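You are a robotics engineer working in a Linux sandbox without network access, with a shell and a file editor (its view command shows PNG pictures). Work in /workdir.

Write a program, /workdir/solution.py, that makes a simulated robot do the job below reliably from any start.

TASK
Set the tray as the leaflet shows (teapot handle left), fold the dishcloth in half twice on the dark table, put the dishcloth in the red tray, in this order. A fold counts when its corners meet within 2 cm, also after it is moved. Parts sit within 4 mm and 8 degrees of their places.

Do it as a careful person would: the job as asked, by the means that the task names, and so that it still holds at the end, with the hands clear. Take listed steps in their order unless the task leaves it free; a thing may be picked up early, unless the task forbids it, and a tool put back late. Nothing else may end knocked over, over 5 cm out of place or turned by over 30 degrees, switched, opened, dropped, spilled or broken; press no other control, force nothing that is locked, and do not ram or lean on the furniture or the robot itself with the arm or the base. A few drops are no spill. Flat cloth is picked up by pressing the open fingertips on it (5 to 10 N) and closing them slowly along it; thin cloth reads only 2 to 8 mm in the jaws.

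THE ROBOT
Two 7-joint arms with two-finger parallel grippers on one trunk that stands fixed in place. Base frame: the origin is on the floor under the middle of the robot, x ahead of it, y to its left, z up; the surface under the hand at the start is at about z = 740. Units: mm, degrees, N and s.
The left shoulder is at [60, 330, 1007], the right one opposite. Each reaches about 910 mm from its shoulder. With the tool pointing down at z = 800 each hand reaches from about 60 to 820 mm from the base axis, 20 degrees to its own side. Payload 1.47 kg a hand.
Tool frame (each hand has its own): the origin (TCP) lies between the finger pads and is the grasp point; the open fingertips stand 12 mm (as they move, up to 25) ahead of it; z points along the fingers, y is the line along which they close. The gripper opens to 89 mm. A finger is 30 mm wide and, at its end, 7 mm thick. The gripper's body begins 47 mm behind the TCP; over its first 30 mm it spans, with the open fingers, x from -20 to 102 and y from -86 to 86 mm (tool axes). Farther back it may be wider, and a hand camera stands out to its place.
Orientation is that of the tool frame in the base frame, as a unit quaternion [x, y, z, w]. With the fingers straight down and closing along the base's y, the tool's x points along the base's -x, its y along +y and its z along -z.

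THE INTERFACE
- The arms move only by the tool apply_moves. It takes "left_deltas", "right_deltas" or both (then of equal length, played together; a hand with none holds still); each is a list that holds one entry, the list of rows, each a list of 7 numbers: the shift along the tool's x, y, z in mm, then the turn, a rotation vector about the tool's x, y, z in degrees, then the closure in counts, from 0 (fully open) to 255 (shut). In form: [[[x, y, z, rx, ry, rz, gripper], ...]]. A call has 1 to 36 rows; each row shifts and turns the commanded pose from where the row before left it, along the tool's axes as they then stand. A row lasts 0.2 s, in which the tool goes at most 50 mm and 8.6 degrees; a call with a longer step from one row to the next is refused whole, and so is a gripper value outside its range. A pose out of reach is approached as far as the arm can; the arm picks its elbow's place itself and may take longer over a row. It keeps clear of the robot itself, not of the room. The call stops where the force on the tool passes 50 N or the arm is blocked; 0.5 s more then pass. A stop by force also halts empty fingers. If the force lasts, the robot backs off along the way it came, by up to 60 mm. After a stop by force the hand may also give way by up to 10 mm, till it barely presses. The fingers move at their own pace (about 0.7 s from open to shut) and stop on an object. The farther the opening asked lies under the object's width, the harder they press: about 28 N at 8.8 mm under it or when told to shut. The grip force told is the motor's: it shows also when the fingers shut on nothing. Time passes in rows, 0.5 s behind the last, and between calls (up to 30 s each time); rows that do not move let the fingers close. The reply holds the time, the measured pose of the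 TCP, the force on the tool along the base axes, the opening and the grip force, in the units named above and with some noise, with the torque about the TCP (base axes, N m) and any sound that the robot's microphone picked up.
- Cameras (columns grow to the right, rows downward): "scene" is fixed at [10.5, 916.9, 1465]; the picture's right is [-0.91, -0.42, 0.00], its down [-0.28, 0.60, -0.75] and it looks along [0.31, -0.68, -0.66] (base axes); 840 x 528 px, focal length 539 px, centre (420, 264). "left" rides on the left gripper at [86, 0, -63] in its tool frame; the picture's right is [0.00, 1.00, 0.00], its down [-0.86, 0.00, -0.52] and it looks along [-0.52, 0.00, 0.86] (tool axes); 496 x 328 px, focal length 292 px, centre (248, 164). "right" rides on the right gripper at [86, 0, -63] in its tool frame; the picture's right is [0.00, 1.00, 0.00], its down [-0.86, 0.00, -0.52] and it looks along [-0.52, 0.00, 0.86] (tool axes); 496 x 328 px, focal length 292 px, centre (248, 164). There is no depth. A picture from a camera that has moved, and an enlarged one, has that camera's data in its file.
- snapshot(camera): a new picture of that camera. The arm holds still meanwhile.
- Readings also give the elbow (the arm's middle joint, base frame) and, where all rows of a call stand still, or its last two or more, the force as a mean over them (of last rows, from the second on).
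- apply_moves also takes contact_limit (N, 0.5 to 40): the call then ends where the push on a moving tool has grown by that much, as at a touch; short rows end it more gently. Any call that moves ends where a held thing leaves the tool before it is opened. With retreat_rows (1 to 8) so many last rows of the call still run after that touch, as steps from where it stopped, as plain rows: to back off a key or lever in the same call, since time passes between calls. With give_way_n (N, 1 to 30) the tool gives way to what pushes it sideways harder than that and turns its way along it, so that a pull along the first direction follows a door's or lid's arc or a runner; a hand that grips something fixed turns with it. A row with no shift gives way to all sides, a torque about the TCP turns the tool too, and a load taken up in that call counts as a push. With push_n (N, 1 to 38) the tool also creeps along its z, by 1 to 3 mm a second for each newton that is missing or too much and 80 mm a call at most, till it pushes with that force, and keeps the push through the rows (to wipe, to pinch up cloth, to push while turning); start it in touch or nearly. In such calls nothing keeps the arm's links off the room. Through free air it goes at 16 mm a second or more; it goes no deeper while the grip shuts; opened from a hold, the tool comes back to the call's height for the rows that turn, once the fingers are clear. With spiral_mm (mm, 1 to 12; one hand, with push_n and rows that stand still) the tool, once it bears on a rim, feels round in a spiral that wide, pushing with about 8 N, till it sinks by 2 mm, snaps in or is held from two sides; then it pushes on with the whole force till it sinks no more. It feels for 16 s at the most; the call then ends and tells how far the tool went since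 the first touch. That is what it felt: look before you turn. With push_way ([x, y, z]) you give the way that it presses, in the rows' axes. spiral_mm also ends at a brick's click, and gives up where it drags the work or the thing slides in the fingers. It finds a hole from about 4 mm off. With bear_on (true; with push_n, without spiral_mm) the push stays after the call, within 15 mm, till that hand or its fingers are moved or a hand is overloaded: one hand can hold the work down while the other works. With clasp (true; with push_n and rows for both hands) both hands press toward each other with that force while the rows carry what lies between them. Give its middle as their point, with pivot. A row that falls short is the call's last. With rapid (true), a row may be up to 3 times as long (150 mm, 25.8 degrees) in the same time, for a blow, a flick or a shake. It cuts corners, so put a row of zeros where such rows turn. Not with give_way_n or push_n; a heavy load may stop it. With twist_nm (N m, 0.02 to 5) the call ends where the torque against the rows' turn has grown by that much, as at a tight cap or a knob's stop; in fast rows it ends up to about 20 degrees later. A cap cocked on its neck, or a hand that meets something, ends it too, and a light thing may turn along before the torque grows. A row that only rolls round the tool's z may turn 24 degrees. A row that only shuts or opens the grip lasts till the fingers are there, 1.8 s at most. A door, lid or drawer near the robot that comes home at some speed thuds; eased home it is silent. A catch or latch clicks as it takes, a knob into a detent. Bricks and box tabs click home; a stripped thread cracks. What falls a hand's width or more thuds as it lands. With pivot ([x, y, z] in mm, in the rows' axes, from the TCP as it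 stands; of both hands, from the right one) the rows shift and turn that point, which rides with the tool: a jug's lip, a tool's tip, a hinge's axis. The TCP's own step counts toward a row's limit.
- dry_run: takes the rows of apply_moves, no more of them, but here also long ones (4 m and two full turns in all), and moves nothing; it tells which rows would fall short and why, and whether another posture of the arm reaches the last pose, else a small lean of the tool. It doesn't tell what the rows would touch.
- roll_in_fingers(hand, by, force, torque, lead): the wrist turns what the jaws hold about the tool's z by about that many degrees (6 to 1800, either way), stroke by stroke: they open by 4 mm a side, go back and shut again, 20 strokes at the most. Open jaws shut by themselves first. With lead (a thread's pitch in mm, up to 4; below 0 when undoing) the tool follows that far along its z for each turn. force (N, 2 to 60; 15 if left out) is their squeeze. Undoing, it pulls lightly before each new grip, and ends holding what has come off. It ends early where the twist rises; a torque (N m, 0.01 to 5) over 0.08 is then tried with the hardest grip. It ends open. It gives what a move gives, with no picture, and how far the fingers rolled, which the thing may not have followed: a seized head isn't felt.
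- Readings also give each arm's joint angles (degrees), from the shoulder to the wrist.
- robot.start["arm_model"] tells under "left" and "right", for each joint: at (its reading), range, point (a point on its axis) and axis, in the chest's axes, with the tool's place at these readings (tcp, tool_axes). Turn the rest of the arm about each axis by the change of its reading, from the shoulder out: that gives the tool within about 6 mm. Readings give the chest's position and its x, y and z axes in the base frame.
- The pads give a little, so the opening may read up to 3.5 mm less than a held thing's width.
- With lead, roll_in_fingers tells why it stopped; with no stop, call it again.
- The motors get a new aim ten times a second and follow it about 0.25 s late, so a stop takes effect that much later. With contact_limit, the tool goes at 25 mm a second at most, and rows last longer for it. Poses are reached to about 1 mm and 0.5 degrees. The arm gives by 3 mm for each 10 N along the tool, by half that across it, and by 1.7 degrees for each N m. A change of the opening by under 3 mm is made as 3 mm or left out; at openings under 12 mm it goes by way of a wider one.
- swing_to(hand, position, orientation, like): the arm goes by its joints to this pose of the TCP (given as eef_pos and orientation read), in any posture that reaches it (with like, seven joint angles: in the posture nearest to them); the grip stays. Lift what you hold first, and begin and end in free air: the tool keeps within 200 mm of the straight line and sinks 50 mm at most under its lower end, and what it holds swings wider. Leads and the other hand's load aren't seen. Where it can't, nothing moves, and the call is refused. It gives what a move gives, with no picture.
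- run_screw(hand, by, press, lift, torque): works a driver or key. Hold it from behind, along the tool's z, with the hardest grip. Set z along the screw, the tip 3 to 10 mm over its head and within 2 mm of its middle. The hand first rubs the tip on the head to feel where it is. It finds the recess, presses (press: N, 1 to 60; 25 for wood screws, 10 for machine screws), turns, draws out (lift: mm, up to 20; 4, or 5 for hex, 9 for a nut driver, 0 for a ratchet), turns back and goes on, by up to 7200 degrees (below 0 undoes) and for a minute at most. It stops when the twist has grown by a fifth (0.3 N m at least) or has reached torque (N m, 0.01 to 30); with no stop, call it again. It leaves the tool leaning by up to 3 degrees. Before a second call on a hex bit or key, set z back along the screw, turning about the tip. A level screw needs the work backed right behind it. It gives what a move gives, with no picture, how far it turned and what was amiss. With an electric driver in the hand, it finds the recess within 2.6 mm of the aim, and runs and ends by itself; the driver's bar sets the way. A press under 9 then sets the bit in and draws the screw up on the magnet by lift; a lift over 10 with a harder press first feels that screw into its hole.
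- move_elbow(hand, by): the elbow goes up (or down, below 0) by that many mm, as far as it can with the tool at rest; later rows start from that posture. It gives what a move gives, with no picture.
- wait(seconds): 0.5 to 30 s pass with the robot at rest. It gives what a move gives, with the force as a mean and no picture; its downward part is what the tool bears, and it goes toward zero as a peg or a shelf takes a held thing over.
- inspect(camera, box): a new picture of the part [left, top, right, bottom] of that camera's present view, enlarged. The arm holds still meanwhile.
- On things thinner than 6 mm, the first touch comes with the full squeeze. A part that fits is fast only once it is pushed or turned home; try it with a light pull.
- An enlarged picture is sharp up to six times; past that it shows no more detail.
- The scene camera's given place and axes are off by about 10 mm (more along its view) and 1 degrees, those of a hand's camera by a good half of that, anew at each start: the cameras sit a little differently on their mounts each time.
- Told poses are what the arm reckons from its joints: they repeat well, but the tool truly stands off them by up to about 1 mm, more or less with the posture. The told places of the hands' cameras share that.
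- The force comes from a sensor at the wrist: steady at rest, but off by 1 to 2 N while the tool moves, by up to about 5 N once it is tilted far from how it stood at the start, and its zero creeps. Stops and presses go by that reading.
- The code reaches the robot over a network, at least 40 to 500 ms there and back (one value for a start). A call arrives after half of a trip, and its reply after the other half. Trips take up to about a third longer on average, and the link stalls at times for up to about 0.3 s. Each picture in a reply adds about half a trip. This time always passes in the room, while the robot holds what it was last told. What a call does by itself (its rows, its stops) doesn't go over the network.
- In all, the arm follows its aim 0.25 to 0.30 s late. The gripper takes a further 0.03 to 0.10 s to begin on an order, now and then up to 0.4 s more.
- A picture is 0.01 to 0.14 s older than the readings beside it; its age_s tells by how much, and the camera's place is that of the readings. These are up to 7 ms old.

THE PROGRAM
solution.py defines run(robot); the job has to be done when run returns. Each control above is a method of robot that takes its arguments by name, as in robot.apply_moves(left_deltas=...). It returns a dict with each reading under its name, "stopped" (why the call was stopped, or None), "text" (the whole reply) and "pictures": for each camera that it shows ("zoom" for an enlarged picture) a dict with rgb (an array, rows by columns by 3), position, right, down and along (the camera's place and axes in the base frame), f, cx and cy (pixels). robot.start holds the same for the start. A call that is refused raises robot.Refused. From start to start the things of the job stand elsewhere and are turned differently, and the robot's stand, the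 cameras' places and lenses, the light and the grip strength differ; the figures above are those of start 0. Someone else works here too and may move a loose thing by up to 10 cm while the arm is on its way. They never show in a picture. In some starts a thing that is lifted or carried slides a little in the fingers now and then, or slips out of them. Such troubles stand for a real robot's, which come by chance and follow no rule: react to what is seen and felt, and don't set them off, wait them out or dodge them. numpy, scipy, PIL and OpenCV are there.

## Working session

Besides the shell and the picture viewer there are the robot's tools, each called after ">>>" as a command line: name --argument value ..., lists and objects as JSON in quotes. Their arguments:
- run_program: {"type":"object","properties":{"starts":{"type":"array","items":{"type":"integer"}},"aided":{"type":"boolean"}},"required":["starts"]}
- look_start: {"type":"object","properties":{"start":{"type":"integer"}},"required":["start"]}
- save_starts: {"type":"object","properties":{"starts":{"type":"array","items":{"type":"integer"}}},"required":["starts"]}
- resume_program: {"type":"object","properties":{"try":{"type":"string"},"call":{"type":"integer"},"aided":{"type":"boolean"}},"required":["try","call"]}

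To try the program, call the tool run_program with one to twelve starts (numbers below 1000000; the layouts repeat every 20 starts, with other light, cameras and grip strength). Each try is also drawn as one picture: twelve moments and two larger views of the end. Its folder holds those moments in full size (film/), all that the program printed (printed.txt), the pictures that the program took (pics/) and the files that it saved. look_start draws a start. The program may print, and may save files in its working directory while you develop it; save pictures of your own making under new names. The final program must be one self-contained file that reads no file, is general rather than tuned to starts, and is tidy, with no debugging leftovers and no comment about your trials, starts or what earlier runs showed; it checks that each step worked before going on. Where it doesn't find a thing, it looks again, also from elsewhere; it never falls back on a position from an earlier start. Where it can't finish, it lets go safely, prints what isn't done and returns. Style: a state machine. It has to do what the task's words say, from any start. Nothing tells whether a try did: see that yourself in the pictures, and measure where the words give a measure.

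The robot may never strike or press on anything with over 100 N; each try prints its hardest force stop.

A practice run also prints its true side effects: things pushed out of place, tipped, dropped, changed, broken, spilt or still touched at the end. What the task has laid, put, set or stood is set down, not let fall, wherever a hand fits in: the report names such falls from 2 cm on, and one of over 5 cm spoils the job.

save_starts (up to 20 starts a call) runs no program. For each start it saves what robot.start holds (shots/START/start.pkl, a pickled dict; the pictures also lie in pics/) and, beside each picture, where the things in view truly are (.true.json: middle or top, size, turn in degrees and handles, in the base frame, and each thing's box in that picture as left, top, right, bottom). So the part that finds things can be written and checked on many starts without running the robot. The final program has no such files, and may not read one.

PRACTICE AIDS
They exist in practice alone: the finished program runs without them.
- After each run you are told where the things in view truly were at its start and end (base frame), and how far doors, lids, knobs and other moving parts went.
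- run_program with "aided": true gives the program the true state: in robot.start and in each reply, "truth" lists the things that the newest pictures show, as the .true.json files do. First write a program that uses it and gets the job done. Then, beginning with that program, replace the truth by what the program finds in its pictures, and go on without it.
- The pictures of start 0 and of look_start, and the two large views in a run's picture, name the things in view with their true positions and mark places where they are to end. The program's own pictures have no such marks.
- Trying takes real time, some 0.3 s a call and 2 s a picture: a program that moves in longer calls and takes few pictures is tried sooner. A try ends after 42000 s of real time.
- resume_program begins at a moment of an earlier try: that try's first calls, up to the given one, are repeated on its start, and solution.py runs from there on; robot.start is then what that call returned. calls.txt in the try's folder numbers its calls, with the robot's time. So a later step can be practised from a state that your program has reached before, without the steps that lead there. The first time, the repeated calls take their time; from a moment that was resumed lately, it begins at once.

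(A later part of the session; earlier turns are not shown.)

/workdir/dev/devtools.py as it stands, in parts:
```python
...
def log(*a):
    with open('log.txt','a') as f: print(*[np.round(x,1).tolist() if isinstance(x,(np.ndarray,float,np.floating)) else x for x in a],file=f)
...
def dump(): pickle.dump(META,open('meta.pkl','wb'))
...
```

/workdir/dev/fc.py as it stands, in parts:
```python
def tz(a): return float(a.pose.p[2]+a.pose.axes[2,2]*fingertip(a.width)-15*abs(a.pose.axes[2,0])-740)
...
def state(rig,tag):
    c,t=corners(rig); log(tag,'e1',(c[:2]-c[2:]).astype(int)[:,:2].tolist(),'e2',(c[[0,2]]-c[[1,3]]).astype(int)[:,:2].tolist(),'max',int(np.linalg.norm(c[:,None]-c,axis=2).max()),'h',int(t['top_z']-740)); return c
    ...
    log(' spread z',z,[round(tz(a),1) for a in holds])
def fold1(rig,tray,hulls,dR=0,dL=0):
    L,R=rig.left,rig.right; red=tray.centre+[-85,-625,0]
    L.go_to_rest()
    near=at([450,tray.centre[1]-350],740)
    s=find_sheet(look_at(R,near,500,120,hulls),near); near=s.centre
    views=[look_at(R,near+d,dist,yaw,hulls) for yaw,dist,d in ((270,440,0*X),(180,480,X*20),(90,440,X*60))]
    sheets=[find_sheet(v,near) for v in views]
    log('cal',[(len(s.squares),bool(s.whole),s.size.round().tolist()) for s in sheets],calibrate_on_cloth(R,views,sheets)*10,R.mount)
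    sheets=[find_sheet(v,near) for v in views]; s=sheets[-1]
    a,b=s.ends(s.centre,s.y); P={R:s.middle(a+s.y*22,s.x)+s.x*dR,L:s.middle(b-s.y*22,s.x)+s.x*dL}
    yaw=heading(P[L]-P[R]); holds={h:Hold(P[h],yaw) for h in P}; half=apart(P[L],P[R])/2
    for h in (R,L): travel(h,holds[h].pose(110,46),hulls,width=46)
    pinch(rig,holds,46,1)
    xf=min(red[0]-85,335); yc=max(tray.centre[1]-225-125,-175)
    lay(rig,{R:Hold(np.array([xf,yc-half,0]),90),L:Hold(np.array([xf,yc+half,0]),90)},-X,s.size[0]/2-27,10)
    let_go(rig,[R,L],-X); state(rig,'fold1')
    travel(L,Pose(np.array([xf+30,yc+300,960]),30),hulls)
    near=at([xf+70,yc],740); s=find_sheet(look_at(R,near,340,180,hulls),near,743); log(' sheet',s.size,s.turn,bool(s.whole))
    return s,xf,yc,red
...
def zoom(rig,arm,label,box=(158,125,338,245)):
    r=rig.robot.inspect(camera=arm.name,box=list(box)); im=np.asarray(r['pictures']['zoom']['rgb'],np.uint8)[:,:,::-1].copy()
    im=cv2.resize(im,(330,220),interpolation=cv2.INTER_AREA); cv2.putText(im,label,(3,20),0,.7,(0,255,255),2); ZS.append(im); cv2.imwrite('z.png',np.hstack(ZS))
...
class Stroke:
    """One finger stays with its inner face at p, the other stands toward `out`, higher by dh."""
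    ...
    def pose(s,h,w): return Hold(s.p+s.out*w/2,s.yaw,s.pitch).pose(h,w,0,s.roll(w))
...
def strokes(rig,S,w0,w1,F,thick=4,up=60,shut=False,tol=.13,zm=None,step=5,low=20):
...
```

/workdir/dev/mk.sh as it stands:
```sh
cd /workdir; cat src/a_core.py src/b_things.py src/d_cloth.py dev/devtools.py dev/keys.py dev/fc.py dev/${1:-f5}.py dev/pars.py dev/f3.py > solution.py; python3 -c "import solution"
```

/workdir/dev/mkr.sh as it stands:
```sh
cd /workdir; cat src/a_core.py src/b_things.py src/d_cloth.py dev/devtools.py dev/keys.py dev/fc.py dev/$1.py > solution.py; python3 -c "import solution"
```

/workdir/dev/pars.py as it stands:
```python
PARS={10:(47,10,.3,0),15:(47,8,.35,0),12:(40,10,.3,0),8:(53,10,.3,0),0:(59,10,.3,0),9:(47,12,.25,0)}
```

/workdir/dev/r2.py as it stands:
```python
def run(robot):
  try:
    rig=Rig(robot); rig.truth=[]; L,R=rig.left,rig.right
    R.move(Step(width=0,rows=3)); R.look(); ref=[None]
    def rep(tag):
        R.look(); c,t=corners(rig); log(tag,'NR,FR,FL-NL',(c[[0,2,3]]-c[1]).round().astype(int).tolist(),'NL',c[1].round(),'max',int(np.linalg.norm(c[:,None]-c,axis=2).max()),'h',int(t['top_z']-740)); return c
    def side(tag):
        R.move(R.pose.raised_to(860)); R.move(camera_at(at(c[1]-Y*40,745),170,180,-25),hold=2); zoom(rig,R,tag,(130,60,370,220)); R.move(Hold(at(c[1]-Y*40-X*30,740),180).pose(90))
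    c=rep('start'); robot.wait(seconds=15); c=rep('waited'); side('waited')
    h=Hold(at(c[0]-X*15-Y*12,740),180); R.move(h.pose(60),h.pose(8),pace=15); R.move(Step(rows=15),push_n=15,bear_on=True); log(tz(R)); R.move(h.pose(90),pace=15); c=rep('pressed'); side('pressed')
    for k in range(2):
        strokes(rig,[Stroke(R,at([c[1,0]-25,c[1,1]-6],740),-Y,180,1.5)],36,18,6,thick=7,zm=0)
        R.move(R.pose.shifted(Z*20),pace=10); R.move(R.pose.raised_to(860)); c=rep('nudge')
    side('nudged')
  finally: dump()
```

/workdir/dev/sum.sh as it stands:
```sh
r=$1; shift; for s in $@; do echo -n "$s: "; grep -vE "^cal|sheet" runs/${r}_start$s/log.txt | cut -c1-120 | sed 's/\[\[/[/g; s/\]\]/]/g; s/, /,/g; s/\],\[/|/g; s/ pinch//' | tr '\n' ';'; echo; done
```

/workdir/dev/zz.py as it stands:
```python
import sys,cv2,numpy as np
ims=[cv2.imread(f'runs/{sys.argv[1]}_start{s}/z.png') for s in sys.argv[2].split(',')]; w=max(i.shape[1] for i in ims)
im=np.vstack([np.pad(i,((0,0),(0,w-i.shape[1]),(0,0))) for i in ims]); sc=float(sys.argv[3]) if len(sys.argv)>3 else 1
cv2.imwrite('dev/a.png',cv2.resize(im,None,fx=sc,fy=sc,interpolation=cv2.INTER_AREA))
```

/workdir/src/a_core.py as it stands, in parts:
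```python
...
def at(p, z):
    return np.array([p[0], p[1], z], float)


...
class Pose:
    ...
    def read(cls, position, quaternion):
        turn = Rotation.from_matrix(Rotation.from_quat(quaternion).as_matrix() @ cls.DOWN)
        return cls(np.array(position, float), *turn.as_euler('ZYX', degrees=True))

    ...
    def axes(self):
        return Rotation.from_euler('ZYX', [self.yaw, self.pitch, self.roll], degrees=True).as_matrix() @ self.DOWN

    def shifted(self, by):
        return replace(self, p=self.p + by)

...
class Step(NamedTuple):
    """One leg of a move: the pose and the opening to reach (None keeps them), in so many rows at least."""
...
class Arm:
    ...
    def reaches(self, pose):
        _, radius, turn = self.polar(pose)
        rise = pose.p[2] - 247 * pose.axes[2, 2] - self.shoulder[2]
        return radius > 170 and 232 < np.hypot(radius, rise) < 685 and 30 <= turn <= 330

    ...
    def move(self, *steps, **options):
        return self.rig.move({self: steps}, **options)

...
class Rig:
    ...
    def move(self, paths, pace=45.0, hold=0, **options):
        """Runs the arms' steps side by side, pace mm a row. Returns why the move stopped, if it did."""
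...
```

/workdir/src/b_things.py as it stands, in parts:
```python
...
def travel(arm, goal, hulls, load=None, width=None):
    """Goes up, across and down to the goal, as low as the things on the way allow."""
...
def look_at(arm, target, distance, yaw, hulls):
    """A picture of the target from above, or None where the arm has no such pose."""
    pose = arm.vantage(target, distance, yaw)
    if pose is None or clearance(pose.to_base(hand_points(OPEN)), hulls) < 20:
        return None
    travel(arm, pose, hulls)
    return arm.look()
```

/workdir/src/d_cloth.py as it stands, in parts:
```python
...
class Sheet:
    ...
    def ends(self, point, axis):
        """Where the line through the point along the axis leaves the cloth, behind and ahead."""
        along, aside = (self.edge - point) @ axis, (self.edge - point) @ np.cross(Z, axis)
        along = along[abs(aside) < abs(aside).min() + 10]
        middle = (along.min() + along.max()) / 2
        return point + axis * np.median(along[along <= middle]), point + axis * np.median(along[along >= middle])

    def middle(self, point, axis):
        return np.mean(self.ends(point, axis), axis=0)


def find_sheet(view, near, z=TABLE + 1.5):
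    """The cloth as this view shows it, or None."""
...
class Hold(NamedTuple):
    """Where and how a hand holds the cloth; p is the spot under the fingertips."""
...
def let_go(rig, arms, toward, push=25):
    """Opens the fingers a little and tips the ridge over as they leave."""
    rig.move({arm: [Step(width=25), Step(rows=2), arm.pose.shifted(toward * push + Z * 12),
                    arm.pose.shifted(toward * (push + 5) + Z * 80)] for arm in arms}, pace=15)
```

>>> resume_program --try "runs/036_start10" --call 44 --aided true

```text
start 10: the program ran to its end; ended at 176 s after 43 calls; force stops 0; side effects: none; picture: runs/037_start10/film.png
truly, at the start (base frame, mm): clay teapot middle [274.0, 381.0, 772.0], turned -10.0 degrees; tea strainer middle [231.0, 251.0, 758.0], turned 99.0 degrees; teapot lid middle [244.0, 170.0, 756.0], turned 87.0 degrees; green tea caddy middle [549.0, 506.0, 775.0], turned -78.0 degrees; caddy lid middle [341.0, 224.0, 750.0], turned 95.0 degrees; tasting cup middle [314.0, 514.0, 765.0], turned -79.0 degrees; tasting cup middle [650.0, 605.0, 765.0], turned -61.0 degrees; tasting cup middle [459.0, 543.0, 765.0], turned 46.0 degrees; tasting cup middle [344.0, 623.0, 765.0], turned 60.0 degrees; dishcloth middle [428.0, -33.0, 741.0], its own corners [[243.0, 98.0, 741.0], [261.0, -175.0, 741.0], [604.0, -158.0, 741.0], [586.0, 115.0, 742.0]], 100% lying open; dark table top [530.0, 100.0, 740.0], turned -90.0 degrees; towel basket top [400.0, -300.0, 745.0], turned -90.0 degrees; bamboo tea tray middle [485.0, 325.0, 748.0], turned -90.0 degrees; tea tray leaflet middle [721.0, 326.0, 873.0], turned -96.0 degrees; red tray middle [400.0, -300.0, 755.0], turned -90.0 degrees
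truly, at the end (base frame, mm): clay teapot middle [274.0, 381.0, 772.0], turned -10.0 degrees; tea strainer middle [231.0, 251.0, 758.0], turned 99.0 degrees; teapot lid middle [244.0, 170.0, 756.0], turned 87.0 degrees; green tea caddy middle [549.0, 506.0, 775.0], turned -78.0 degrees; caddy lid middle [341.0, 224.0, 750.0], turned 95.0 degrees; tasting cup middle [314.0, 514.0, 765.0], turned -79.0 degrees; tasting cup middle [650.0, 605.0, 765.0], turned -61.0 degrees; tasting cup middle [459.0, 543.0, 765.0], turned 46.0 degrees; tasting cup middle [344.0, 623.0, 765.0], turned 60.0 degrees; dishcloth middle [388.0, 58.0, 747.0], its own corners [[464.0, 128.0, 741.0], [460.0, 120.0, 757.0], [465.0, 130.0, 746.0], [462.0, 127.0, 743.0]], 27% lying open; dark table top [530.0, 100.0, 740.0], turned -90.0 degrees; towel basket top [400.0, -300.0, 745.0], turned -90.0 degrees; bamboo tea tray middle [485.0, 325.0, 748.0], turned -90.0 degrees; tea tray leaflet middle [721.0, 326.0, 873.0], turned -96.0 degrees; red tray middle [400.0, -300.0, 755.0], turned -90.0 degrees
```

```bash
cd /workdir; cat runs/037_start10/log.txt | cut -c1-150; python3 dev/zz.py 037 10 0.9
```

```text
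start NR,FR,FL-NL [[-5, -22, 19], [3, -2, 9], [-2, -1, 2]] NL [463.0, 114.0, 741.0] max 29 h 32
waited NR,FR,FL-NL [[-5, -22, 19], [3, -2, 9], [-2, -1, 2]] NL [463.0, 114.0, 741.0] max 29 h 32
4.2
pressed NR,FR,FL-NL [[-4, -18, 15], [4, -2, 9], [-1, -1, 2]] NL [464.0, 117.0, 741.0] max 23 h 32
 bal [(1.5, 0.45)] z [4.0] w [17.8]
nudge NR,FR,FL-NL [[-4, -11, 15], [2, 0, 5], [-2, -1, 2]] NL [464.0, 122.0, 741.0] max 19 h 31
 bal [(1.5, 0.27), (1.0, 0.41)] z [4.5] w [17.8]
nudge NR,FR,FL-NL [[-4, -8, 16], [1, 2, 5], [-2, -1, 2]] NL [464.0, 128.0, 741.0] max 18 h 31
```

View /workdir/dev/a.png

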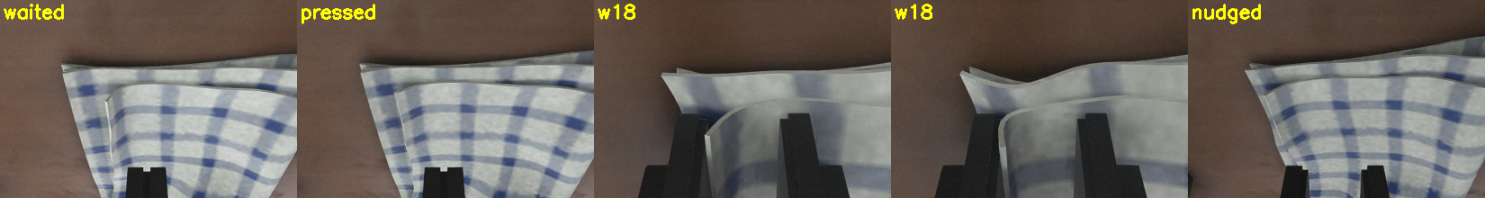

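```bash
cd /workdir; python3 - <<'E'
s=open('dev/r2.py').read()
a=s.index("    c=rep('start')")
s=s[:a]+"""    c=rep('start')
    def press(dx,dy,F,rows,slide=0,yaw=180,w=0):
        h=Hold(at([c[1,0]-dx,c[1,1]-dy],740),yaw); R.move(Step(h.pose(60,w,-Y*slide),w,3),h.pose(25 if not slide else 11,w,-Y*slide),h.pose(9,w),pace=12,hold=1); R.move(Step(rows=rows),push_n=F,bear_on=True); z=tz(R); R.move(h.pose(90,w),pace=15); return rep(f'press {dx} {dy} F{F} z{z:.1f}')
    c=press(18,20,10,10,25); side('1')
    c=press(50,20,10,10,25); c=press(82,18,10,10,25); side('2')
    c=press(18,18,35,20,25); side('3')
    c=press(18,26,10,10); c=press(18,12,10,10); side('4')
  finally: dump()
"""
open('dev/r2.py','w').write(s)
E
sh dev/mkr.sh r2
```

```text
(no output)
```

>>> resume_program --try "runs/036_start10" --call 44 --aided true

```text
start 10: the program ran to its end; ended at 188 s after 50 calls; force stops 0; side effects: none; picture: runs/038_start10/film.png
truly, at the start (base frame, mm): clay teapot middle [274.0, 381.0, 772.0], turned -10.0 degrees; tea strainer middle [231.0, 251.0, 758.0], turned 99.0 degrees; teapot lid middle [244.0, 170.0, 756.0], turned 87.0 degrees; green tea caddy middle [549.0, 506.0, 775.0], turned -78.0 degrees; caddy lid middle [341.0, 224.0, 750.0], turned 95.0 degrees; tasting cup middle [314.0, 514.0, 765.0], turned -79.0 degrees; tasting cup middle [650.0, 605.0, 765.0], turned -61.0 degrees; tasting cup middle [459.0, 543.0, 765.0], turned 46.0 degrees; tasting cup middle [344.0, 623.0, 765.0], turned 60.0 degrees; dishcloth middle [428.0, -33.0, 741.0], its own corners [[243.0, 98.0, 741.0], [261.0, -175.0, 741.0], [604.0, -158.0, 741.0], [586.0, 115.0, 742.0]], 100% lying open; dark table top [530.0, 100.0, 740.0],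 turned -90.0 degrees; towel basket top [400.0, -300.0, 745.0], turned -90.0 degrees; bamboo tea tray middle [485.0, 325.0, 748.0], turned -90.0 degrees; tea tray leaflet middle [721.0, 326.0, 873.0], turned -96.0 degrees; red tray middle [400.0, -300.0, 755.0], turned -90.0 degrees
truly, at the end (base frame, mm): clay teapot middle [274.0, 381.0, 772.0], turned -10.0 degrees; tea strainer middle [231.0, 251.0, 758.0], turned 99.0 degrees; teapot lid middle [244.0, 170.0, 756.0], turned 87.0 degrees; green tea caddy middle [549.0, 506.0, 775.0], turned -78.0 degrees; caddy lid middle [341.0, 224.0, 750.0], turned 95.0 degrees; tasting cup middle [314.0, 514.0, 765.0], turned -79.0 degrees; tasting cup middle [650.0, 605.0, 765.0], turned -61.0 degrees; tasting cup middle [459.0, 543.0, 765.0], turned 46.0 degrees; tasting cup middle [344.0, 623.0, 765.0], turned 60.0 degrees; dishcloth middle [384.0, 52.0, 746.0], its own corners [[467.0, 118.0, 741.0], [463.0, 100.0, 755.0], [470.0, 115.0, 750.0], [465.0, 117.0, 744.0]], 27% lying open; dark table top [530.0, 100.0, 740.0], turned -90.0 degrees; towel basket top [400.0, -300.0, 745.0], turned -90.0 degrees; bamboo tea tray middle [485.0, 325.0, 748.0], turned -90.0 degrees; tea tray leaflet middle [721.0, 326.0, 873.0], turned -96.0 degrees; red tray middle [400.0, -300.0, 755.0], turned -90.0 degrees
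```

```bash
cd /workdir; cat runs/038_start10/log.txt | cut -c1-150; python3 dev/zz.py 038 10 0.9
```

```text
start NR,FR,FL-NL [[-5, -22, 19], [3, -2, 9], [-2, -1, 2]] NL [463.0, 114.0, 741.0] max 29 h 32
press 18 20 F10 z4.5 NR,FR,FL-NL [[-5, -18, 14], [3, -3, 9], [-2, -2, 3]] NL [464.0, 116.0, 741.0] max 23 h 32
press 50 20 F10 z4.6 NR,FR,FL-NL [[-5, -17, 15], [3, -2, 9], [-2, -1, 3]] NL [464.0, 116.0, 741.0] max 23 h 32
press 82 18 F10 z4.2 NR,FR,FL-NL [[-4, -18, 15], [4, -3, 9], [-1, -2, 3]] NL [465.0, 117.0, 741.0] max 23 h 32
STOP 157.7 the move fell short [('right', [444.0, 94.0, 832.0], [23.0, 32.0, 30.0, 101.0, -20.0, 53.0, 60.0])] []
press 18 18 F35 z4.0 NR,FR,FL-NL [[-5, -18, 14], [3, -3, 9], [-2, -1, 3]] NL [466.0, 116.0, 741.0] max 23 h 31
press 18 26 F10 z4.5 NR,FR,FL-NL [[-4, -18, 14], [4, -3, 9], [-1, -1, 3]] NL [466.0, 117.0, 741.0] max 23 h 32
press 18 12 F10 z4.1 NR,FR,FL-NL [[-4, -18, 14], [3, -3, 9], [-2, -1, 3]] NL [467.0, 118.0, 741.0] max 23 h 32
```

View /workdir/dev/a.png

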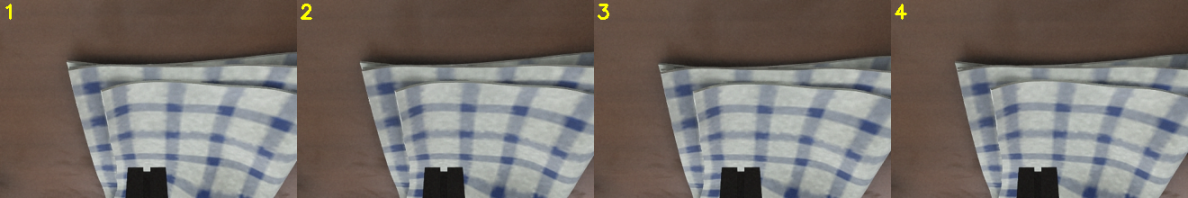

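```bash
cd /workdir; python3 - <<'E'
s=open('dev/fc.py').read()
s=s.replace("def fold1(rig,tray,hulls,dR=0,dL=0):","def fold1(rig,tray,hulls,dR=0,dL=0,pre=None):")
s=s.replace("    a,b=s.ends(s.centre,s.y); P={R:s.middle(a+s.y*22","""    if pre:
        for m,dx in pre:
            e=s.ends(s.ends(s.centre-s.y*100,s.x)[0]+s.x*dx,s.y)[0]
            for pitch in (0,-10,-20,-30):
                st=Stroke(R,e+s.y*m,-s.y,s.turn+180,-.8,pitch,.3)
                if R.reaches(st.pose(0,m)): break
            travel(R,st.pose(80,m+5),hulls,width=m+5); strokes(rig,[st],m+5,14,10,thick=2,shut=True); R.move(Step(rows=3))
            R.move(Step(R.pose.shifted(Z*3),20,2),R.pose.shifted(Z*45),pace=12)
        zoom(rig,R,'pre')
        s=find_sheet(look_at(R,near+X*60,440,90,hulls),near)
    a,b=s.ends(s.centre,s.y); P={R:s.middle(a+s.y*22""")
s=s.replace("let_go(rig,[R,L],-X); state(rig,'fold1')","let_go(rig,[R,L],-X); c=state(rig,'fold1'); log(' z',c[[0,2],2]-740)")
open('dev/fc.py','w').write(s)
E
cat > dev/f14.py <<'E'
def cloth_job(rig,tray,hulls,par,yoff=0):
    L,R=rig.left,rig.right
    pre,mR,hz,roll=par; log('PAR',par); m=42
    s,xf,yc,red=fold1(rig,tray,hulls,pre=pre); u=s.y
    a,b=s.ends(s.centre,s.x); E={L:s.ends(a+s.x*25,s.y),R:s.ends(b-s.x*30,s.y)}
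    yaws={R:(s.turn+180,0),L:(s.turn,-12)}
    SL=Stroke(L,E[L][0]+u*m,-u,s.turn,-1.6,-12,.3); SR=Stroke(R,E[R][0]+u*mR,-u,s.turn+180,-2.5); W=mR+14
    travel(R,SR.pose(70,W),hulls,width=W); R.move(SR.pose(hz+5,W),pace=15,hold=1); zoom(rig,R,'over')
    R.move(SR.pose(hz,W),pace=5,hold=2); log(' z',tz(R))
    q=lambda w:replace(SR.pose(hz,w),roll=SR.roll(W))
    R.move(*[Step(q(w),w) for w in np.linspace(W,16,6)[1:]],hold=2); zoom(rig,R,'w16'); R.move(Step(q(4),0,2),hold=2); log(' w',R.width)
    travel(L,SL.pose(110,m+5).shifted(Y*150),hulls,width=m+5); strokes(rig,[SL],m+5,14,10,up=85,shut=True)
    M={L:m,R:mR}; A={h:Hold(E[h][0]+u*M[h],*yaws[h]) for h in E}; B={h:Hold(E[h][1]-u*(M[h]-2)+s.x*3,*yaws[h]) for h in E}
    rig.move({h:[A[h].pose(20)] for h in E},pace=8,hold=1); zoom(rig,R,'lifted'); c=state(rig,'lifted'); log(' w',L.width,R.width)
    r={L:0,R:-roll}; d={L:0,R:4}
    rig.move({h:[A[h].pose(25,0,u*15),A[h].pose(48,0,u*45),B[h].pose(48,0,-u*35,r[h]/2),B[h].pose(25,0,-u*8,r[h]),B[h].pose(13+d[h],0,0,r[h])] for h in E},pace=12,hold=2); log(' roll',R.pose.axes[:,2])
    rig.move({L:[Step(B[L].pose(13,w,u*(w-4)/2),w) for w in (14,24,35,50)]+[B[L].pose(35,50,u*35),B[L].pose(70,50,u*35)],
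              R:[Step(B[R].pose(17+w/4,w,u*(w-4)/2,r[R]),w) for w in (14,20,26,30)]+[B[R].pose(40,30,u*35,r[R]),B[R].pose(70,30,u*35)]},pace=12,hold=1); zoom(rig,R,'open',(100,60,420,273)); c=state(rig,'open'); log(' z',c[[0,2],2]-740)
E
echo "PARS={10:([(48,22)],25,3,0),15:([(48,22)],22,3,-25),12:([(33,22)],13,3,0),8:([(48,20),(48,50)],25,3,-25),0:([(33,20),(33,50)],13,3,-25),9:([(29,22)],16,3,-25)}" > dev/pars.py; sh dev/mk.sh f14
```

```text
(no output)
```

>>> run_program --starts '[10,15,12,8,0,9]' --aided true

```text
start 10: the program ran to its end; ended at 130 s after 56 calls; force stops 0; side effects: none; picture: runs/039_start10/film.png
truly, at the start (base frame, mm): clay teapot middle [274.0, 381.0, 772.0], turned -10.0 degrees; tea strainer middle [231.0, 251.0, 758.0], turned 99.0 degrees; teapot lid middle [244.0, 170.0, 756.0], turned 87.0 degrees; green tea caddy middle [549.0, 506.0, 775.0], turned -78.0 degrees; caddy lid middle [341.0, 224.0, 750.0], turned 95.0 degrees; tasting cup middle [314.0, 514.0, 765.0], turned -79.0 degrees; tasting cup middle [650.0, 605.0, 765.0], turned -61.0 degrees; tasting cup middle [459.0, 543.0, 765.0], turned 46.0 degrees; tasting cup middle [344.0, 623.0, 765.0], turned 60.0 degrees; dishcloth middle [428.0, -33.0, 741.0], its own corners [[243.0, 98.0, 741.0], [261.0, -175.0, 741.0], [604.0, -158.0, 741.0], [586.0, 115.0, 742.0]], 100% lying open; dark table top [530.0, 100.0, 740.0], turned -90.0 degrees; towel basket top [400.0, -300.0, 745.0], turned -90.0 degrees; bamboo tea tray middle [485.0, 325.0, 748.0], turned -90.0 degrees; tea tray leaflet middle [721.0, 326.0, 873.0], turned -96.0 degrees; red tray middle [400.0, -300.0, 755.0], turned -90.0 degrees
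truly, at the end (base frame, mm): clay teapot middle [274.0, 381.0, 772.0], turned -10.0 degrees; tea strainer middle [231.0, 251.0, 758.0], turned 99.0 degrees; teapot lid middle [244.0, 170.0, 756.0], turned 87.0 degrees; green tea caddy middle [549.0, 506.0, 775.0], turned -78.0 degrees; caddy lid middle [341.0, 224.0, 750.0], turned 95.0 degrees; tasting cup middle [314.0, 514.0, 765.0], turned -79.0 degrees; tasting cup middle [650.0, 605.0, 765.0], turned -61.0 degrees; tasting cup middle [459.0, 543.0, 765.0], turned 46.0 degrees; tasting cup middle [344.0, 623.0, 765.0], turned 60.0 degrees; dishcloth middle [377.0, 49.0, 747.0], its own corners [[455.0, 130.0, 741.0], [388.0, -36.0, 754.0], [470.0, 111.0, 742.0], [450.0, 127.0, 744.0]], 29% lying open; dark table top [530.0, 100.0, 740.0], turned -90.0 degrees; towel basket top [400.0, -300.0, 745.0], turned -90.0 degrees; bamboo tea tray middle [485.0, 325.0, 748.0], turned -90.0 degrees; tea tray leaflet middle [721.0, 326.0, 873.0], turned -96.0 degrees; red tray middle [400.0, -300.0, 755.0], turned -90.0 degrees

start 15: the program ran to its end; ended at 125 s after 56 calls; force stops 0; side effects: none; picture: runs/039_start15/film.png
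truly, at the start (base frame, mm): clay teapot middle [361.0, 380.0, 772.0], turned 1.0 degrees; tea strainer middle [326.0, 255.0, 758.0], turned 90.0 degrees; teapot lid middle [287.0, 166.0, 756.0], turned 92.0 degrees; green tea caddy middle [311.0, 520.0, 775.0], turned 139.0 degrees; caddy lid middle [401.0, 169.0, 750.0], turned 104.0 degrees; tasting cup middle [461.0, 614.0, 765.0], turned -47.0 degrees; tasting cup middle [621.0, 515.0, 765.0], turned 72.0 degrees; tasting cup middle [395.0, 517.0, 765.0], turned 165.0 degrees; tasting cup middle [562.0, 624.0, 765.0], turned 100.0 degrees; dishcloth middle [487.0, -35.0, 741.0], its own corners [[323.0, 120.0, 741.0], [302.0, -152.0, 741.0], [644.0, -184.0, 741.0], [664.0, 89.0, 742.0]], 100% lying open; dark table top [580.0, 100.0, 740.0], turned -90.0 degrees; towel basket top [450.0, -300.0, 745.0], turned -90.0 degrees; bamboo tea tray middle [535.0, 325.0, 748.0], turned -90.0 degrees; red tray middle [450.0, -300.0, 755.0], turned -90.0 degrees; tea tray leaflet middle [782.0, 252.0, 873.0], turned -87.0 degrees
truly, at the end (base frame, mm): clay teapot middle [361.0, 380.0, 772.0], turned 1.0 degrees; tea strainer middle [326.0, 255.0, 758.0], turned 90.0 degrees; teapot lid middle [287.0, 166.0, 756.0], turned 92.0 degrees; green tea caddy middle [311.0, 520.0, 775.0], turned 139.0 degrees; caddy lid middle [401.0, 169.0, 750.0], turned 104.0 degrees; tasting cup middle [461.0, 614.0, 765.0], turned -47.0 degrees; tasting cup middle [621.0, 515.0, 765.0], turned 72.0 degrees; tasting cup middle [395.0, 517.0, 765.0], turned 165.0 degrees; tasting cup middle [562.0, 624.0, 765.0], turned 100.0 degrees; dishcloth middle [390.0, 54.0, 749.0], its own corners [[480.0, 118.0, 741.0], [378.0, -4.0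, 756.0], [364.0, 13.0, 759.0], [478.0, 94.0, 743.0]], 23% lying open; dark table top [580.0, 100.0, 740.0], turned -90.0 degrees; bamboo tea tray middle [535.0, 325.0, 748.0], turned -90.0 degrees; tea tray leaflet middle [782.0, 252.0, 873.0], turned -87.0 degrees; red tray middle [450.0, -300.0, 755.0], turned -90.0 degrees

start 12: the program ran to its end; ended at 123 s after 55 calls; force stops 0; side effects: none; picture: runs/039_start12/film.png
truly, at the start (base frame, mm): clay teapot middle [309.0, 373.0, 772.0], turned -1.0 degrees; tea strainer middle [246.0, 188.0, 758.0], turned 69.0 degrees; teapot lid middle [267.0, 101.0, 756.0], turned 89.0 degrees; green tea caddy middle [342.0, 191.0, 775.0], turned 100.0 degrees; caddy lid middle [350.0, 109.0, 750.0], turned 85.0 degrees; tasting cup middle [265.0, 505.0, 765.0], turned 41.0 degrees; tasting cup middle [435.0, 468.0, 765.0], turned 103.0 degrees; tasting cup middle [454.0, 573.0, 765.0], turned -117.0 degrees; tasting cup middle [639.0, 484.0, 765.0], turned 52.0 degrees; dishcloth middle [370.0, -80.0, 741.0], its own corners [[199.0, 68.0, 741.0], [191.0, -205.0, 741.0], [533.0, -221.0, 741.0], [541.0, 53.0, 742.0]], 100% lying open; dark table top [530.0, 50.0, 740.0], turned -90.0 degrees; towel basket top [400.0, -350.0, 745.0], turned -90.0 degrees; bamboo tea tray middle [485.0, 275.0, 748.0], turned -90.0 degrees; tea tray leaflet middle [752.0, 202.0, 873.0], turned -87.0 degrees
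truly, at the end (base frame, mm): clay teapot middle [309.0, 373.0, 772.0], turned -1.0 degrees; tea strainer middle [246.0, 188.0, 758.0], turned 69.0 degrees; teapot lid middle [267.0, 101.0, 756.0], turned 89.0 degrees; green tea caddy middle [342.0, 191.0, 775.0], turned 100.0 degrees; caddy lid middle [350.0, 109.0, 750.0], turned 85.0 degrees; tasting cup middle [265.0, 505.0, 765.0], turned 41.0 degrees; tasting cup middle [435.0, 468.0, 765.0], turned 103.0 degrees; tasting cup middle [454.0, 573.0, 765.0], turned -117.0 degrees; tasting cup middle [639.0, 484.0, 765.0], turned 52.0 degrees; dishcloth middle [371.0, -12.0, 749.0], its own corners [[461.0, 78.0, 741.0], [374.0, -93.0, 746.0], [326.0, -47.0, 763.0], [460.0, 51.0, 744.0]], 28% lying open; dark table top [530.0, 50.0, 740.0], turned -90.0 degrees; bamboo tea tray middle [485.0, 275.0, 748.0], turned -90.0 degrees; tea tray leaflet middle [752.0, 202.0, 873.0], turned -87.0 degrees; red tray middle [400.0, -350.0, 755.0], turned -90.0 degrees

start 8: the program ran to its end; ended at 174 s after 65 calls; force stops 0; side effects: none; picture: runs/039_start8/film.png
truly, at the start (base frame, mm): clay teapot middle [324.0, 327.0, 772.0], turned -3.0 degrees; tea strainer middle [302.0, 192.0, 758.0], turned 75.0 degrees; teapot lid middle [299.0, 106.0, 756.0], turned 96.0 degrees; green tea caddy middle [401.0, 210.0, 775.0], turned 91.0 degrees; caddy lid middle [417.0, 93.0, 750.0], turned -84.0 degrees; tasting cup middle [323.0, 465.0, 765.0], turned 72.0 degrees; tasting cup middle [492.0, 542.0, 765.0], turned -27.0 degrees; tasting cup middle [629.0, 555.0, 765.0], turned 134.0 degrees; tasting cup middle [429.0, 456.0, 765.0], turned -8.0 degrees; dishcloth middle [425.0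, -88.0, 741.0], its own corners [[251.0, 57.0, 741.0], [248.0, -217.0, 741.0], [591.0, -227.0, 741.0], [594.0, 47.0, 742.0]], 100% lying open; dark table top [580.0, 50.0, 740.0], turned -90.0 degrees; towel basket top [450.0, -350.0, 745.0], turned -90.0 degrees; bamboo tea tray middle [535.0, 275.0, 748.0], turned -90.0 degrees; tea tray leaflet middle [762.0, 263.0, 873.0], turned -84.0 degrees; red tray middle [450.0, -350.0, 755.0], turned -90.0 degrees
truly, at the end (base frame, mm): clay teapot middle [324.0, 327.0, 772.0], turned -3.0 degrees; tea strainer middle [302.0, 192.0, 758.0], turned 75.0 degrees; teapot lid middle [299.0, 106.0, 756.0], turned 96.0 degrees; green tea caddy middle [401.0, 210.0, 775.0], turned 91.0 degrees; caddy lid middle [417.0, 93.0, 750.0], turned -84.0 degrees; tasting cup middle [323.0, 465.0, 765.0], turned 72.0 degrees; tasting cup middle [492.0, 542.0, 765.0], turned -27.0 degrees; tasting cup middle [629.0, 555.0, 765.0], turned 134.0 degrees; tasting cup middle [429.0, 456.0, 765.0], turned -8.0 degrees; dishcloth middle [388.0, -17.0, 747.0], its own corners [[484.0, 69.0, 741.0], [418.0, -106.0, 758.0], [402.0, -64.0, 754.0], [483.0, 45.0, 743.0]], 31% lying open; dark table top [580.0, 50.0, 740.0], turned -90.0 degrees; bamboo tea tray middle [535.0, 275.0, 748.0], turned -90.0 degrees; tea tray leaflet middle [762.0, 263.0, 873.0], turned -84.0 degrees; red tray middle [450.0, -350.0, 755.0], turned -90.0 degrees

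start 0: the program ran to its end; ended at 135 s after 62 calls; force stops 0; side effects: none; picture: runs/039_start0/film.png
truly, at the start (base frame, mm): clay teapot middle [306.0, 307.0, 772.0], turned 4.0 degrees; tea strainer middle [249.0, 138.0, 758.0], turned 90.0 degrees; teapot lid middle [247.0, 55.0, 756.0], turned 78.0 degrees; green tea caddy middle [328.0, 168.0, 775.0], turned 87.0 degrees; caddy lid middle [338.0, 66.0, 750.0], turned 70.0 degrees; tasting cup middle [541.0, 437.0, 765.0], turned 134.0 degrees; tasting cup middle [255.0, 472.0, 765.0], turned -59.0 degrees; tasting cup middle [371.0, 447.0, 765.0], turned 74.0 degrees; tasting cup middle [432.0, 537.0, 765.0], turned -119.0 degrees; dishcloth middle [378.0, -133.0, 741.0], its own corners [[205.0, 13.0, 741.0], [200.0, -261.0, 741.0], [543.0, -273.0, 741.0], [548.0, 1.0, 742.0]], 100% lying open; dark table top [530.0, 0.0, 740.0], turned -90.0 degrees; towel basket top [400.0, -400.0, 745.0], turned -90.0 degrees; bamboo tea tray middle [485.0, 225.0, 748.0], turned -90.0 degrees; tea tray leaflet middle [755.0, 148.0, 873.0], turned -90.0 degrees; red tray middle [400.0, -400.0, 755.0], turned -90.0 degrees
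truly, at the end (base frame, mm): clay teapot middle [306.0, 307.0, 772.0], turned 4.0 degrees; tea strainer middle [249.0, 138.0, 758.0], turned 90.0 degrees; teapot lid middle [247.0, 55.0, 756.0], turned 78.0 degrees; green tea caddy middle [328.0, 168.0, 775.0], turned 87.0 degrees; caddy lid middle [338.0, 66.0, 750.0], turned 70.0 degrees; tasting cup middle [541.0, 437.0, 765.0], turned 134.0 degrees; tasting cup middle [255.0, 472.0, 765.0], turned -59.0 degrees; tasting cup middle [371.0, 447.0, 765.0], turned 74.0 degrees; tasting cup middle [432.0, 537.0, 765.0], turned -119.0 degrees; dishcloth middle [379.0, -56.0, 749.0], its own corners [[464.0, 32.0, 741.0], [424.0, -125.0, 768.0], [405.0, -100.0, 765.0], [461.0, 5.0, 744.0]], 27% lying open; dark table top [530.0, 0.0, 740.0], turned -90.0 degrees; bamboo tea tray middle [485.0, 225.0, 748.0], turned -90.0 degrees; tea tray leaflet middle [755.0, 148.0, 873.0], turned -90.0 degrees; red tray middle [400.0, -400.0, 755.0], turned -90.0 degrees

start 9: the program ran to its end; ended at 122 s after 54 calls; force stops 0; side effects: none; picture: runs/039_start9/film.png
truly, at the start (base frame, mm): clay teapot middle [340.0, 283.0, 772.0], turned -3.0 degrees; tea strainer middle [321.0, 150.0, 758.0], turned 110.0 degrees; teapot lid middle [314.0, 62.0, 756.0], turned 93.0 degrees; green tea caddy middle [405.0, 152.0, 775.0], turned 87.0 degrees; caddy lid middle [400.0, 66.0, 750.0], turned 94.0 degrees; tasting cup middle [390.0, 400.0, 765.0], turned 94.0 degrees; tasting cup middle [598.0, 442.0, 765.0], turned -101.0 degrees; tasting cup middle [514.0, 423.0, 765.0], turned -13.0 degrees; tasting cup middle [469.0, 545.0, 765.0], turned -31.0 degrees; dishcloth middle [436.0, -135.0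, 741.0], its own corners [[254.0, 0.0, 741.0], [266.0, -273.0, 741.0], [609.0, -264.0, 741.0], [597.0, 9.0, 742.0]], 100% lying open; dark table top [580.0, 0.0, 740.0], turned -90.0 degrees; towel basket top [450.0, -400.0, 745.0], turned -90.0 degrees; bamboo tea tray middle [535.0, 225.0, 748.0], turned -90.0 degrees
truly, at the end (base frame, mm): clay teapot middle [340.0, 283.0, 772.0], turned -3.0 degrees; tea strainer middle [321.0, 150.0, 758.0], turned 110.0 degrees; teapot lid middle [314.0, 62.0, 756.0], turned 93.0 degrees; green tea caddy middle [405.0, 152.0, 775.0], turned 87.0 degrees; caddy lid middle [400.0, 66.0, 750.0], turned 94.0 degrees; tasting cup middle [390.0, 400.0, 765.0], turned 94.0 degrees; tasting cup middle [598.0, 442.0, 765.0], turned -101.0 degrees; tasting cup middle [514.0, 423.0, 765.0], turned -13.0 degrees; tasting cup middle [469.0, 545.0, 765.0], turned -31.0 degrees; dishcloth middle [388.0, -62.0, 749.0], its own corners [[477.0, 22.0, 741.0], [368.0, -155.0, 741.0], [375.0, -134.0, 754.0], [474.0, 20.0, 744.0]], 28% lying open; dark table top [580.0, 0.0, 740.0], turned -90.0 degrees; bamboo tea tray middle [535.0, 225.0, 748.0], turned -90.0 degrees; tea tray leaflet middle [794.0, 179.0, 873.0], turned -96.0 degrees; red tray middle [450.0, -400.0, 755.0], turned -90.0 degrees
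```

```bash
cd /workdir; sh dev/sum.sh 039 10 15 12 8 0 9; python3 dev/zz.py 039 10,15,12,8,0,9 0.7
```

```text
10: PAR ([(48,22)],25,3,0); bal [(-0.8,0.46),(-0.5,0.46),(-0.1,0.31)] z [0.1] w [12.6];fold1 e1 [-9,-1|4,0] e2 [-7,-274|6,-273] max 274 h 17; z [1.0,2.0]; z 2.9; w 8.1; bal [(-1.6,0.35)] z [0.4] w [9.2];lifted e1 [-21,-18|5,3] e2 [-12,-270|14,-249] max 270 h 34; w 3.3 1.9; roll [-0.0,-0.0,-1.0];open e1 [-82,-147|5,3] e2 [-67,-166|20,-16] max 179 h 37; z [14.0,2.0];
15: PAR ([(48,22)],22,3,-25); bal [(-0.8,0.52),(-0.4,0.08),(-0.8,0.39)] z [-0.2] w [2.9];fold1 e1 [23,24|1,24] e2 [4,-273|-18,-273] max 297 h 16; z [1.0,1.0]; z 3.2; w 0.0; bal [(-1.6,0.39)] z [0.5] w [4.0];lifted e1 [42,15|-2,26] e2 [-18,-271|-62,-260] max 292 h 37; w 4.0 0.0; roll [-0.0,-0.4,-0.9];open e1 [14,-17|2,24] e2 [-102,-122|-114,-81] max 159 h 44; z [16.0,19.0];
12: PAR ([(33,22)],13,3,0); bal [(-0.8,0.62),(-0.2,0.22)] z [-0.1] w [2.3];fold1 e1 [28,28|0,26] e2 [13,-271|-15,-273] max 299 h 15; z [1.0,1.0]; z 3.3; w 0.0;STOP 101.5 the move fell short [('left',[317.0,-185.0,852.0|49.0,27.0,21.0,103.0,-27.0,52.0,-95.0])] ['left ; bal [(-1.6,0.27)] z [-0.4] w [3.6];lifted e1 [39,23|1,27] e2 [-4,-272|-42,-268] max 298 h 35; w 3.2 0.0; roll [-0.0,0.0,-1.0];open e1 [48,-46|1,27] e2 [-87,-171|-134,-98] max 191 h 44; z [6.0,23.0];
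8: PAR ([(48,20),(48,50)],25,3,-25); bal [(-0.8,0.46),(-0.5,0.44),(-0.2,0.27)] z [-0.1] w [2.9]; bal [(-0.8,0.48),(-0.4,0.55),(0.0,0.23)] z [-0.2] w [2.9];fold1 e1 [23,26|-2,25] e2 [9,-272|-16,-273] max 298 h 16; z [4.0,1.0]; z 3.3; w 0.0; bal [(-1.6,0.25)] z [-0.2] w [2.9];lifted e1 [36,21|-1,25] e2 [-4,-272|-41,-268] max 295 h 25; w 2.9 0.0; roll [0.0,-0.4,-0.9];open e1 [16,-42|1,24] e2 [-66,-175|-81,-109] max 187 h 33; z [18.0,14.0];
0: PAR ([(33,20),(33,50)],13,3,-25); bal [(-0.8,0.32)] z [0.2] w [2.3]; bal [(-0.8,0.45),(-0.5,0.29)] z [0.1] w [2.3];fold1 e1 [28,25|0,25] e2 [15,-273|-13,-273] max 298 h 16; z [1.0,1.0]; z 2.5; w 0.0;STOP 113.0 the move fell short [('left',[316.0,-220.0,855.0|49.0,33.0,24.0,94.0,-31.0,57.0,-93.0])] ['left h; bal [(-1.6,0.28)] z [0.3] w [5.7];lifted e1 [41,23|0,27] e2 [14,-274|-27,-270] max 298 h 31; w 3.0 0.0; roll [-0.0,-0.4,-0.9];open e1 [19,-25|3,27] e2 [-40,-157|-56,-105] max 164 h 34; z [28.0,25.0];
9: PAR ([(29,22)],16,3,-25); bal [(-0.8,0.21)] z [0.3] w [0.0];fold1 e1 [-9,0|3,0] e2 [-2,-273|10,-273] max 273 h 18; z [1.0,2.0]; z 3.3; w 0.0;STOP 99.9 the move fell short [('left',[339.0,-229.0,853.0|48.0,37.0,24.0,88.0,-31.0,58.0,-94.0])] ['left ha; bal [(-1.6,0.38)] z [0.4] w [5.3];lifted e1 [-14,2|3,2] e2 [-23,-272|-6,-272] max 274 h 32; w 2.5 0.0; roll [0.0,-0.4,-0.9];open e1 [-7,-21|3,2] e2 [-109,-177|-99,-154] max 207 h 37; z [1.0,14.0];
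```

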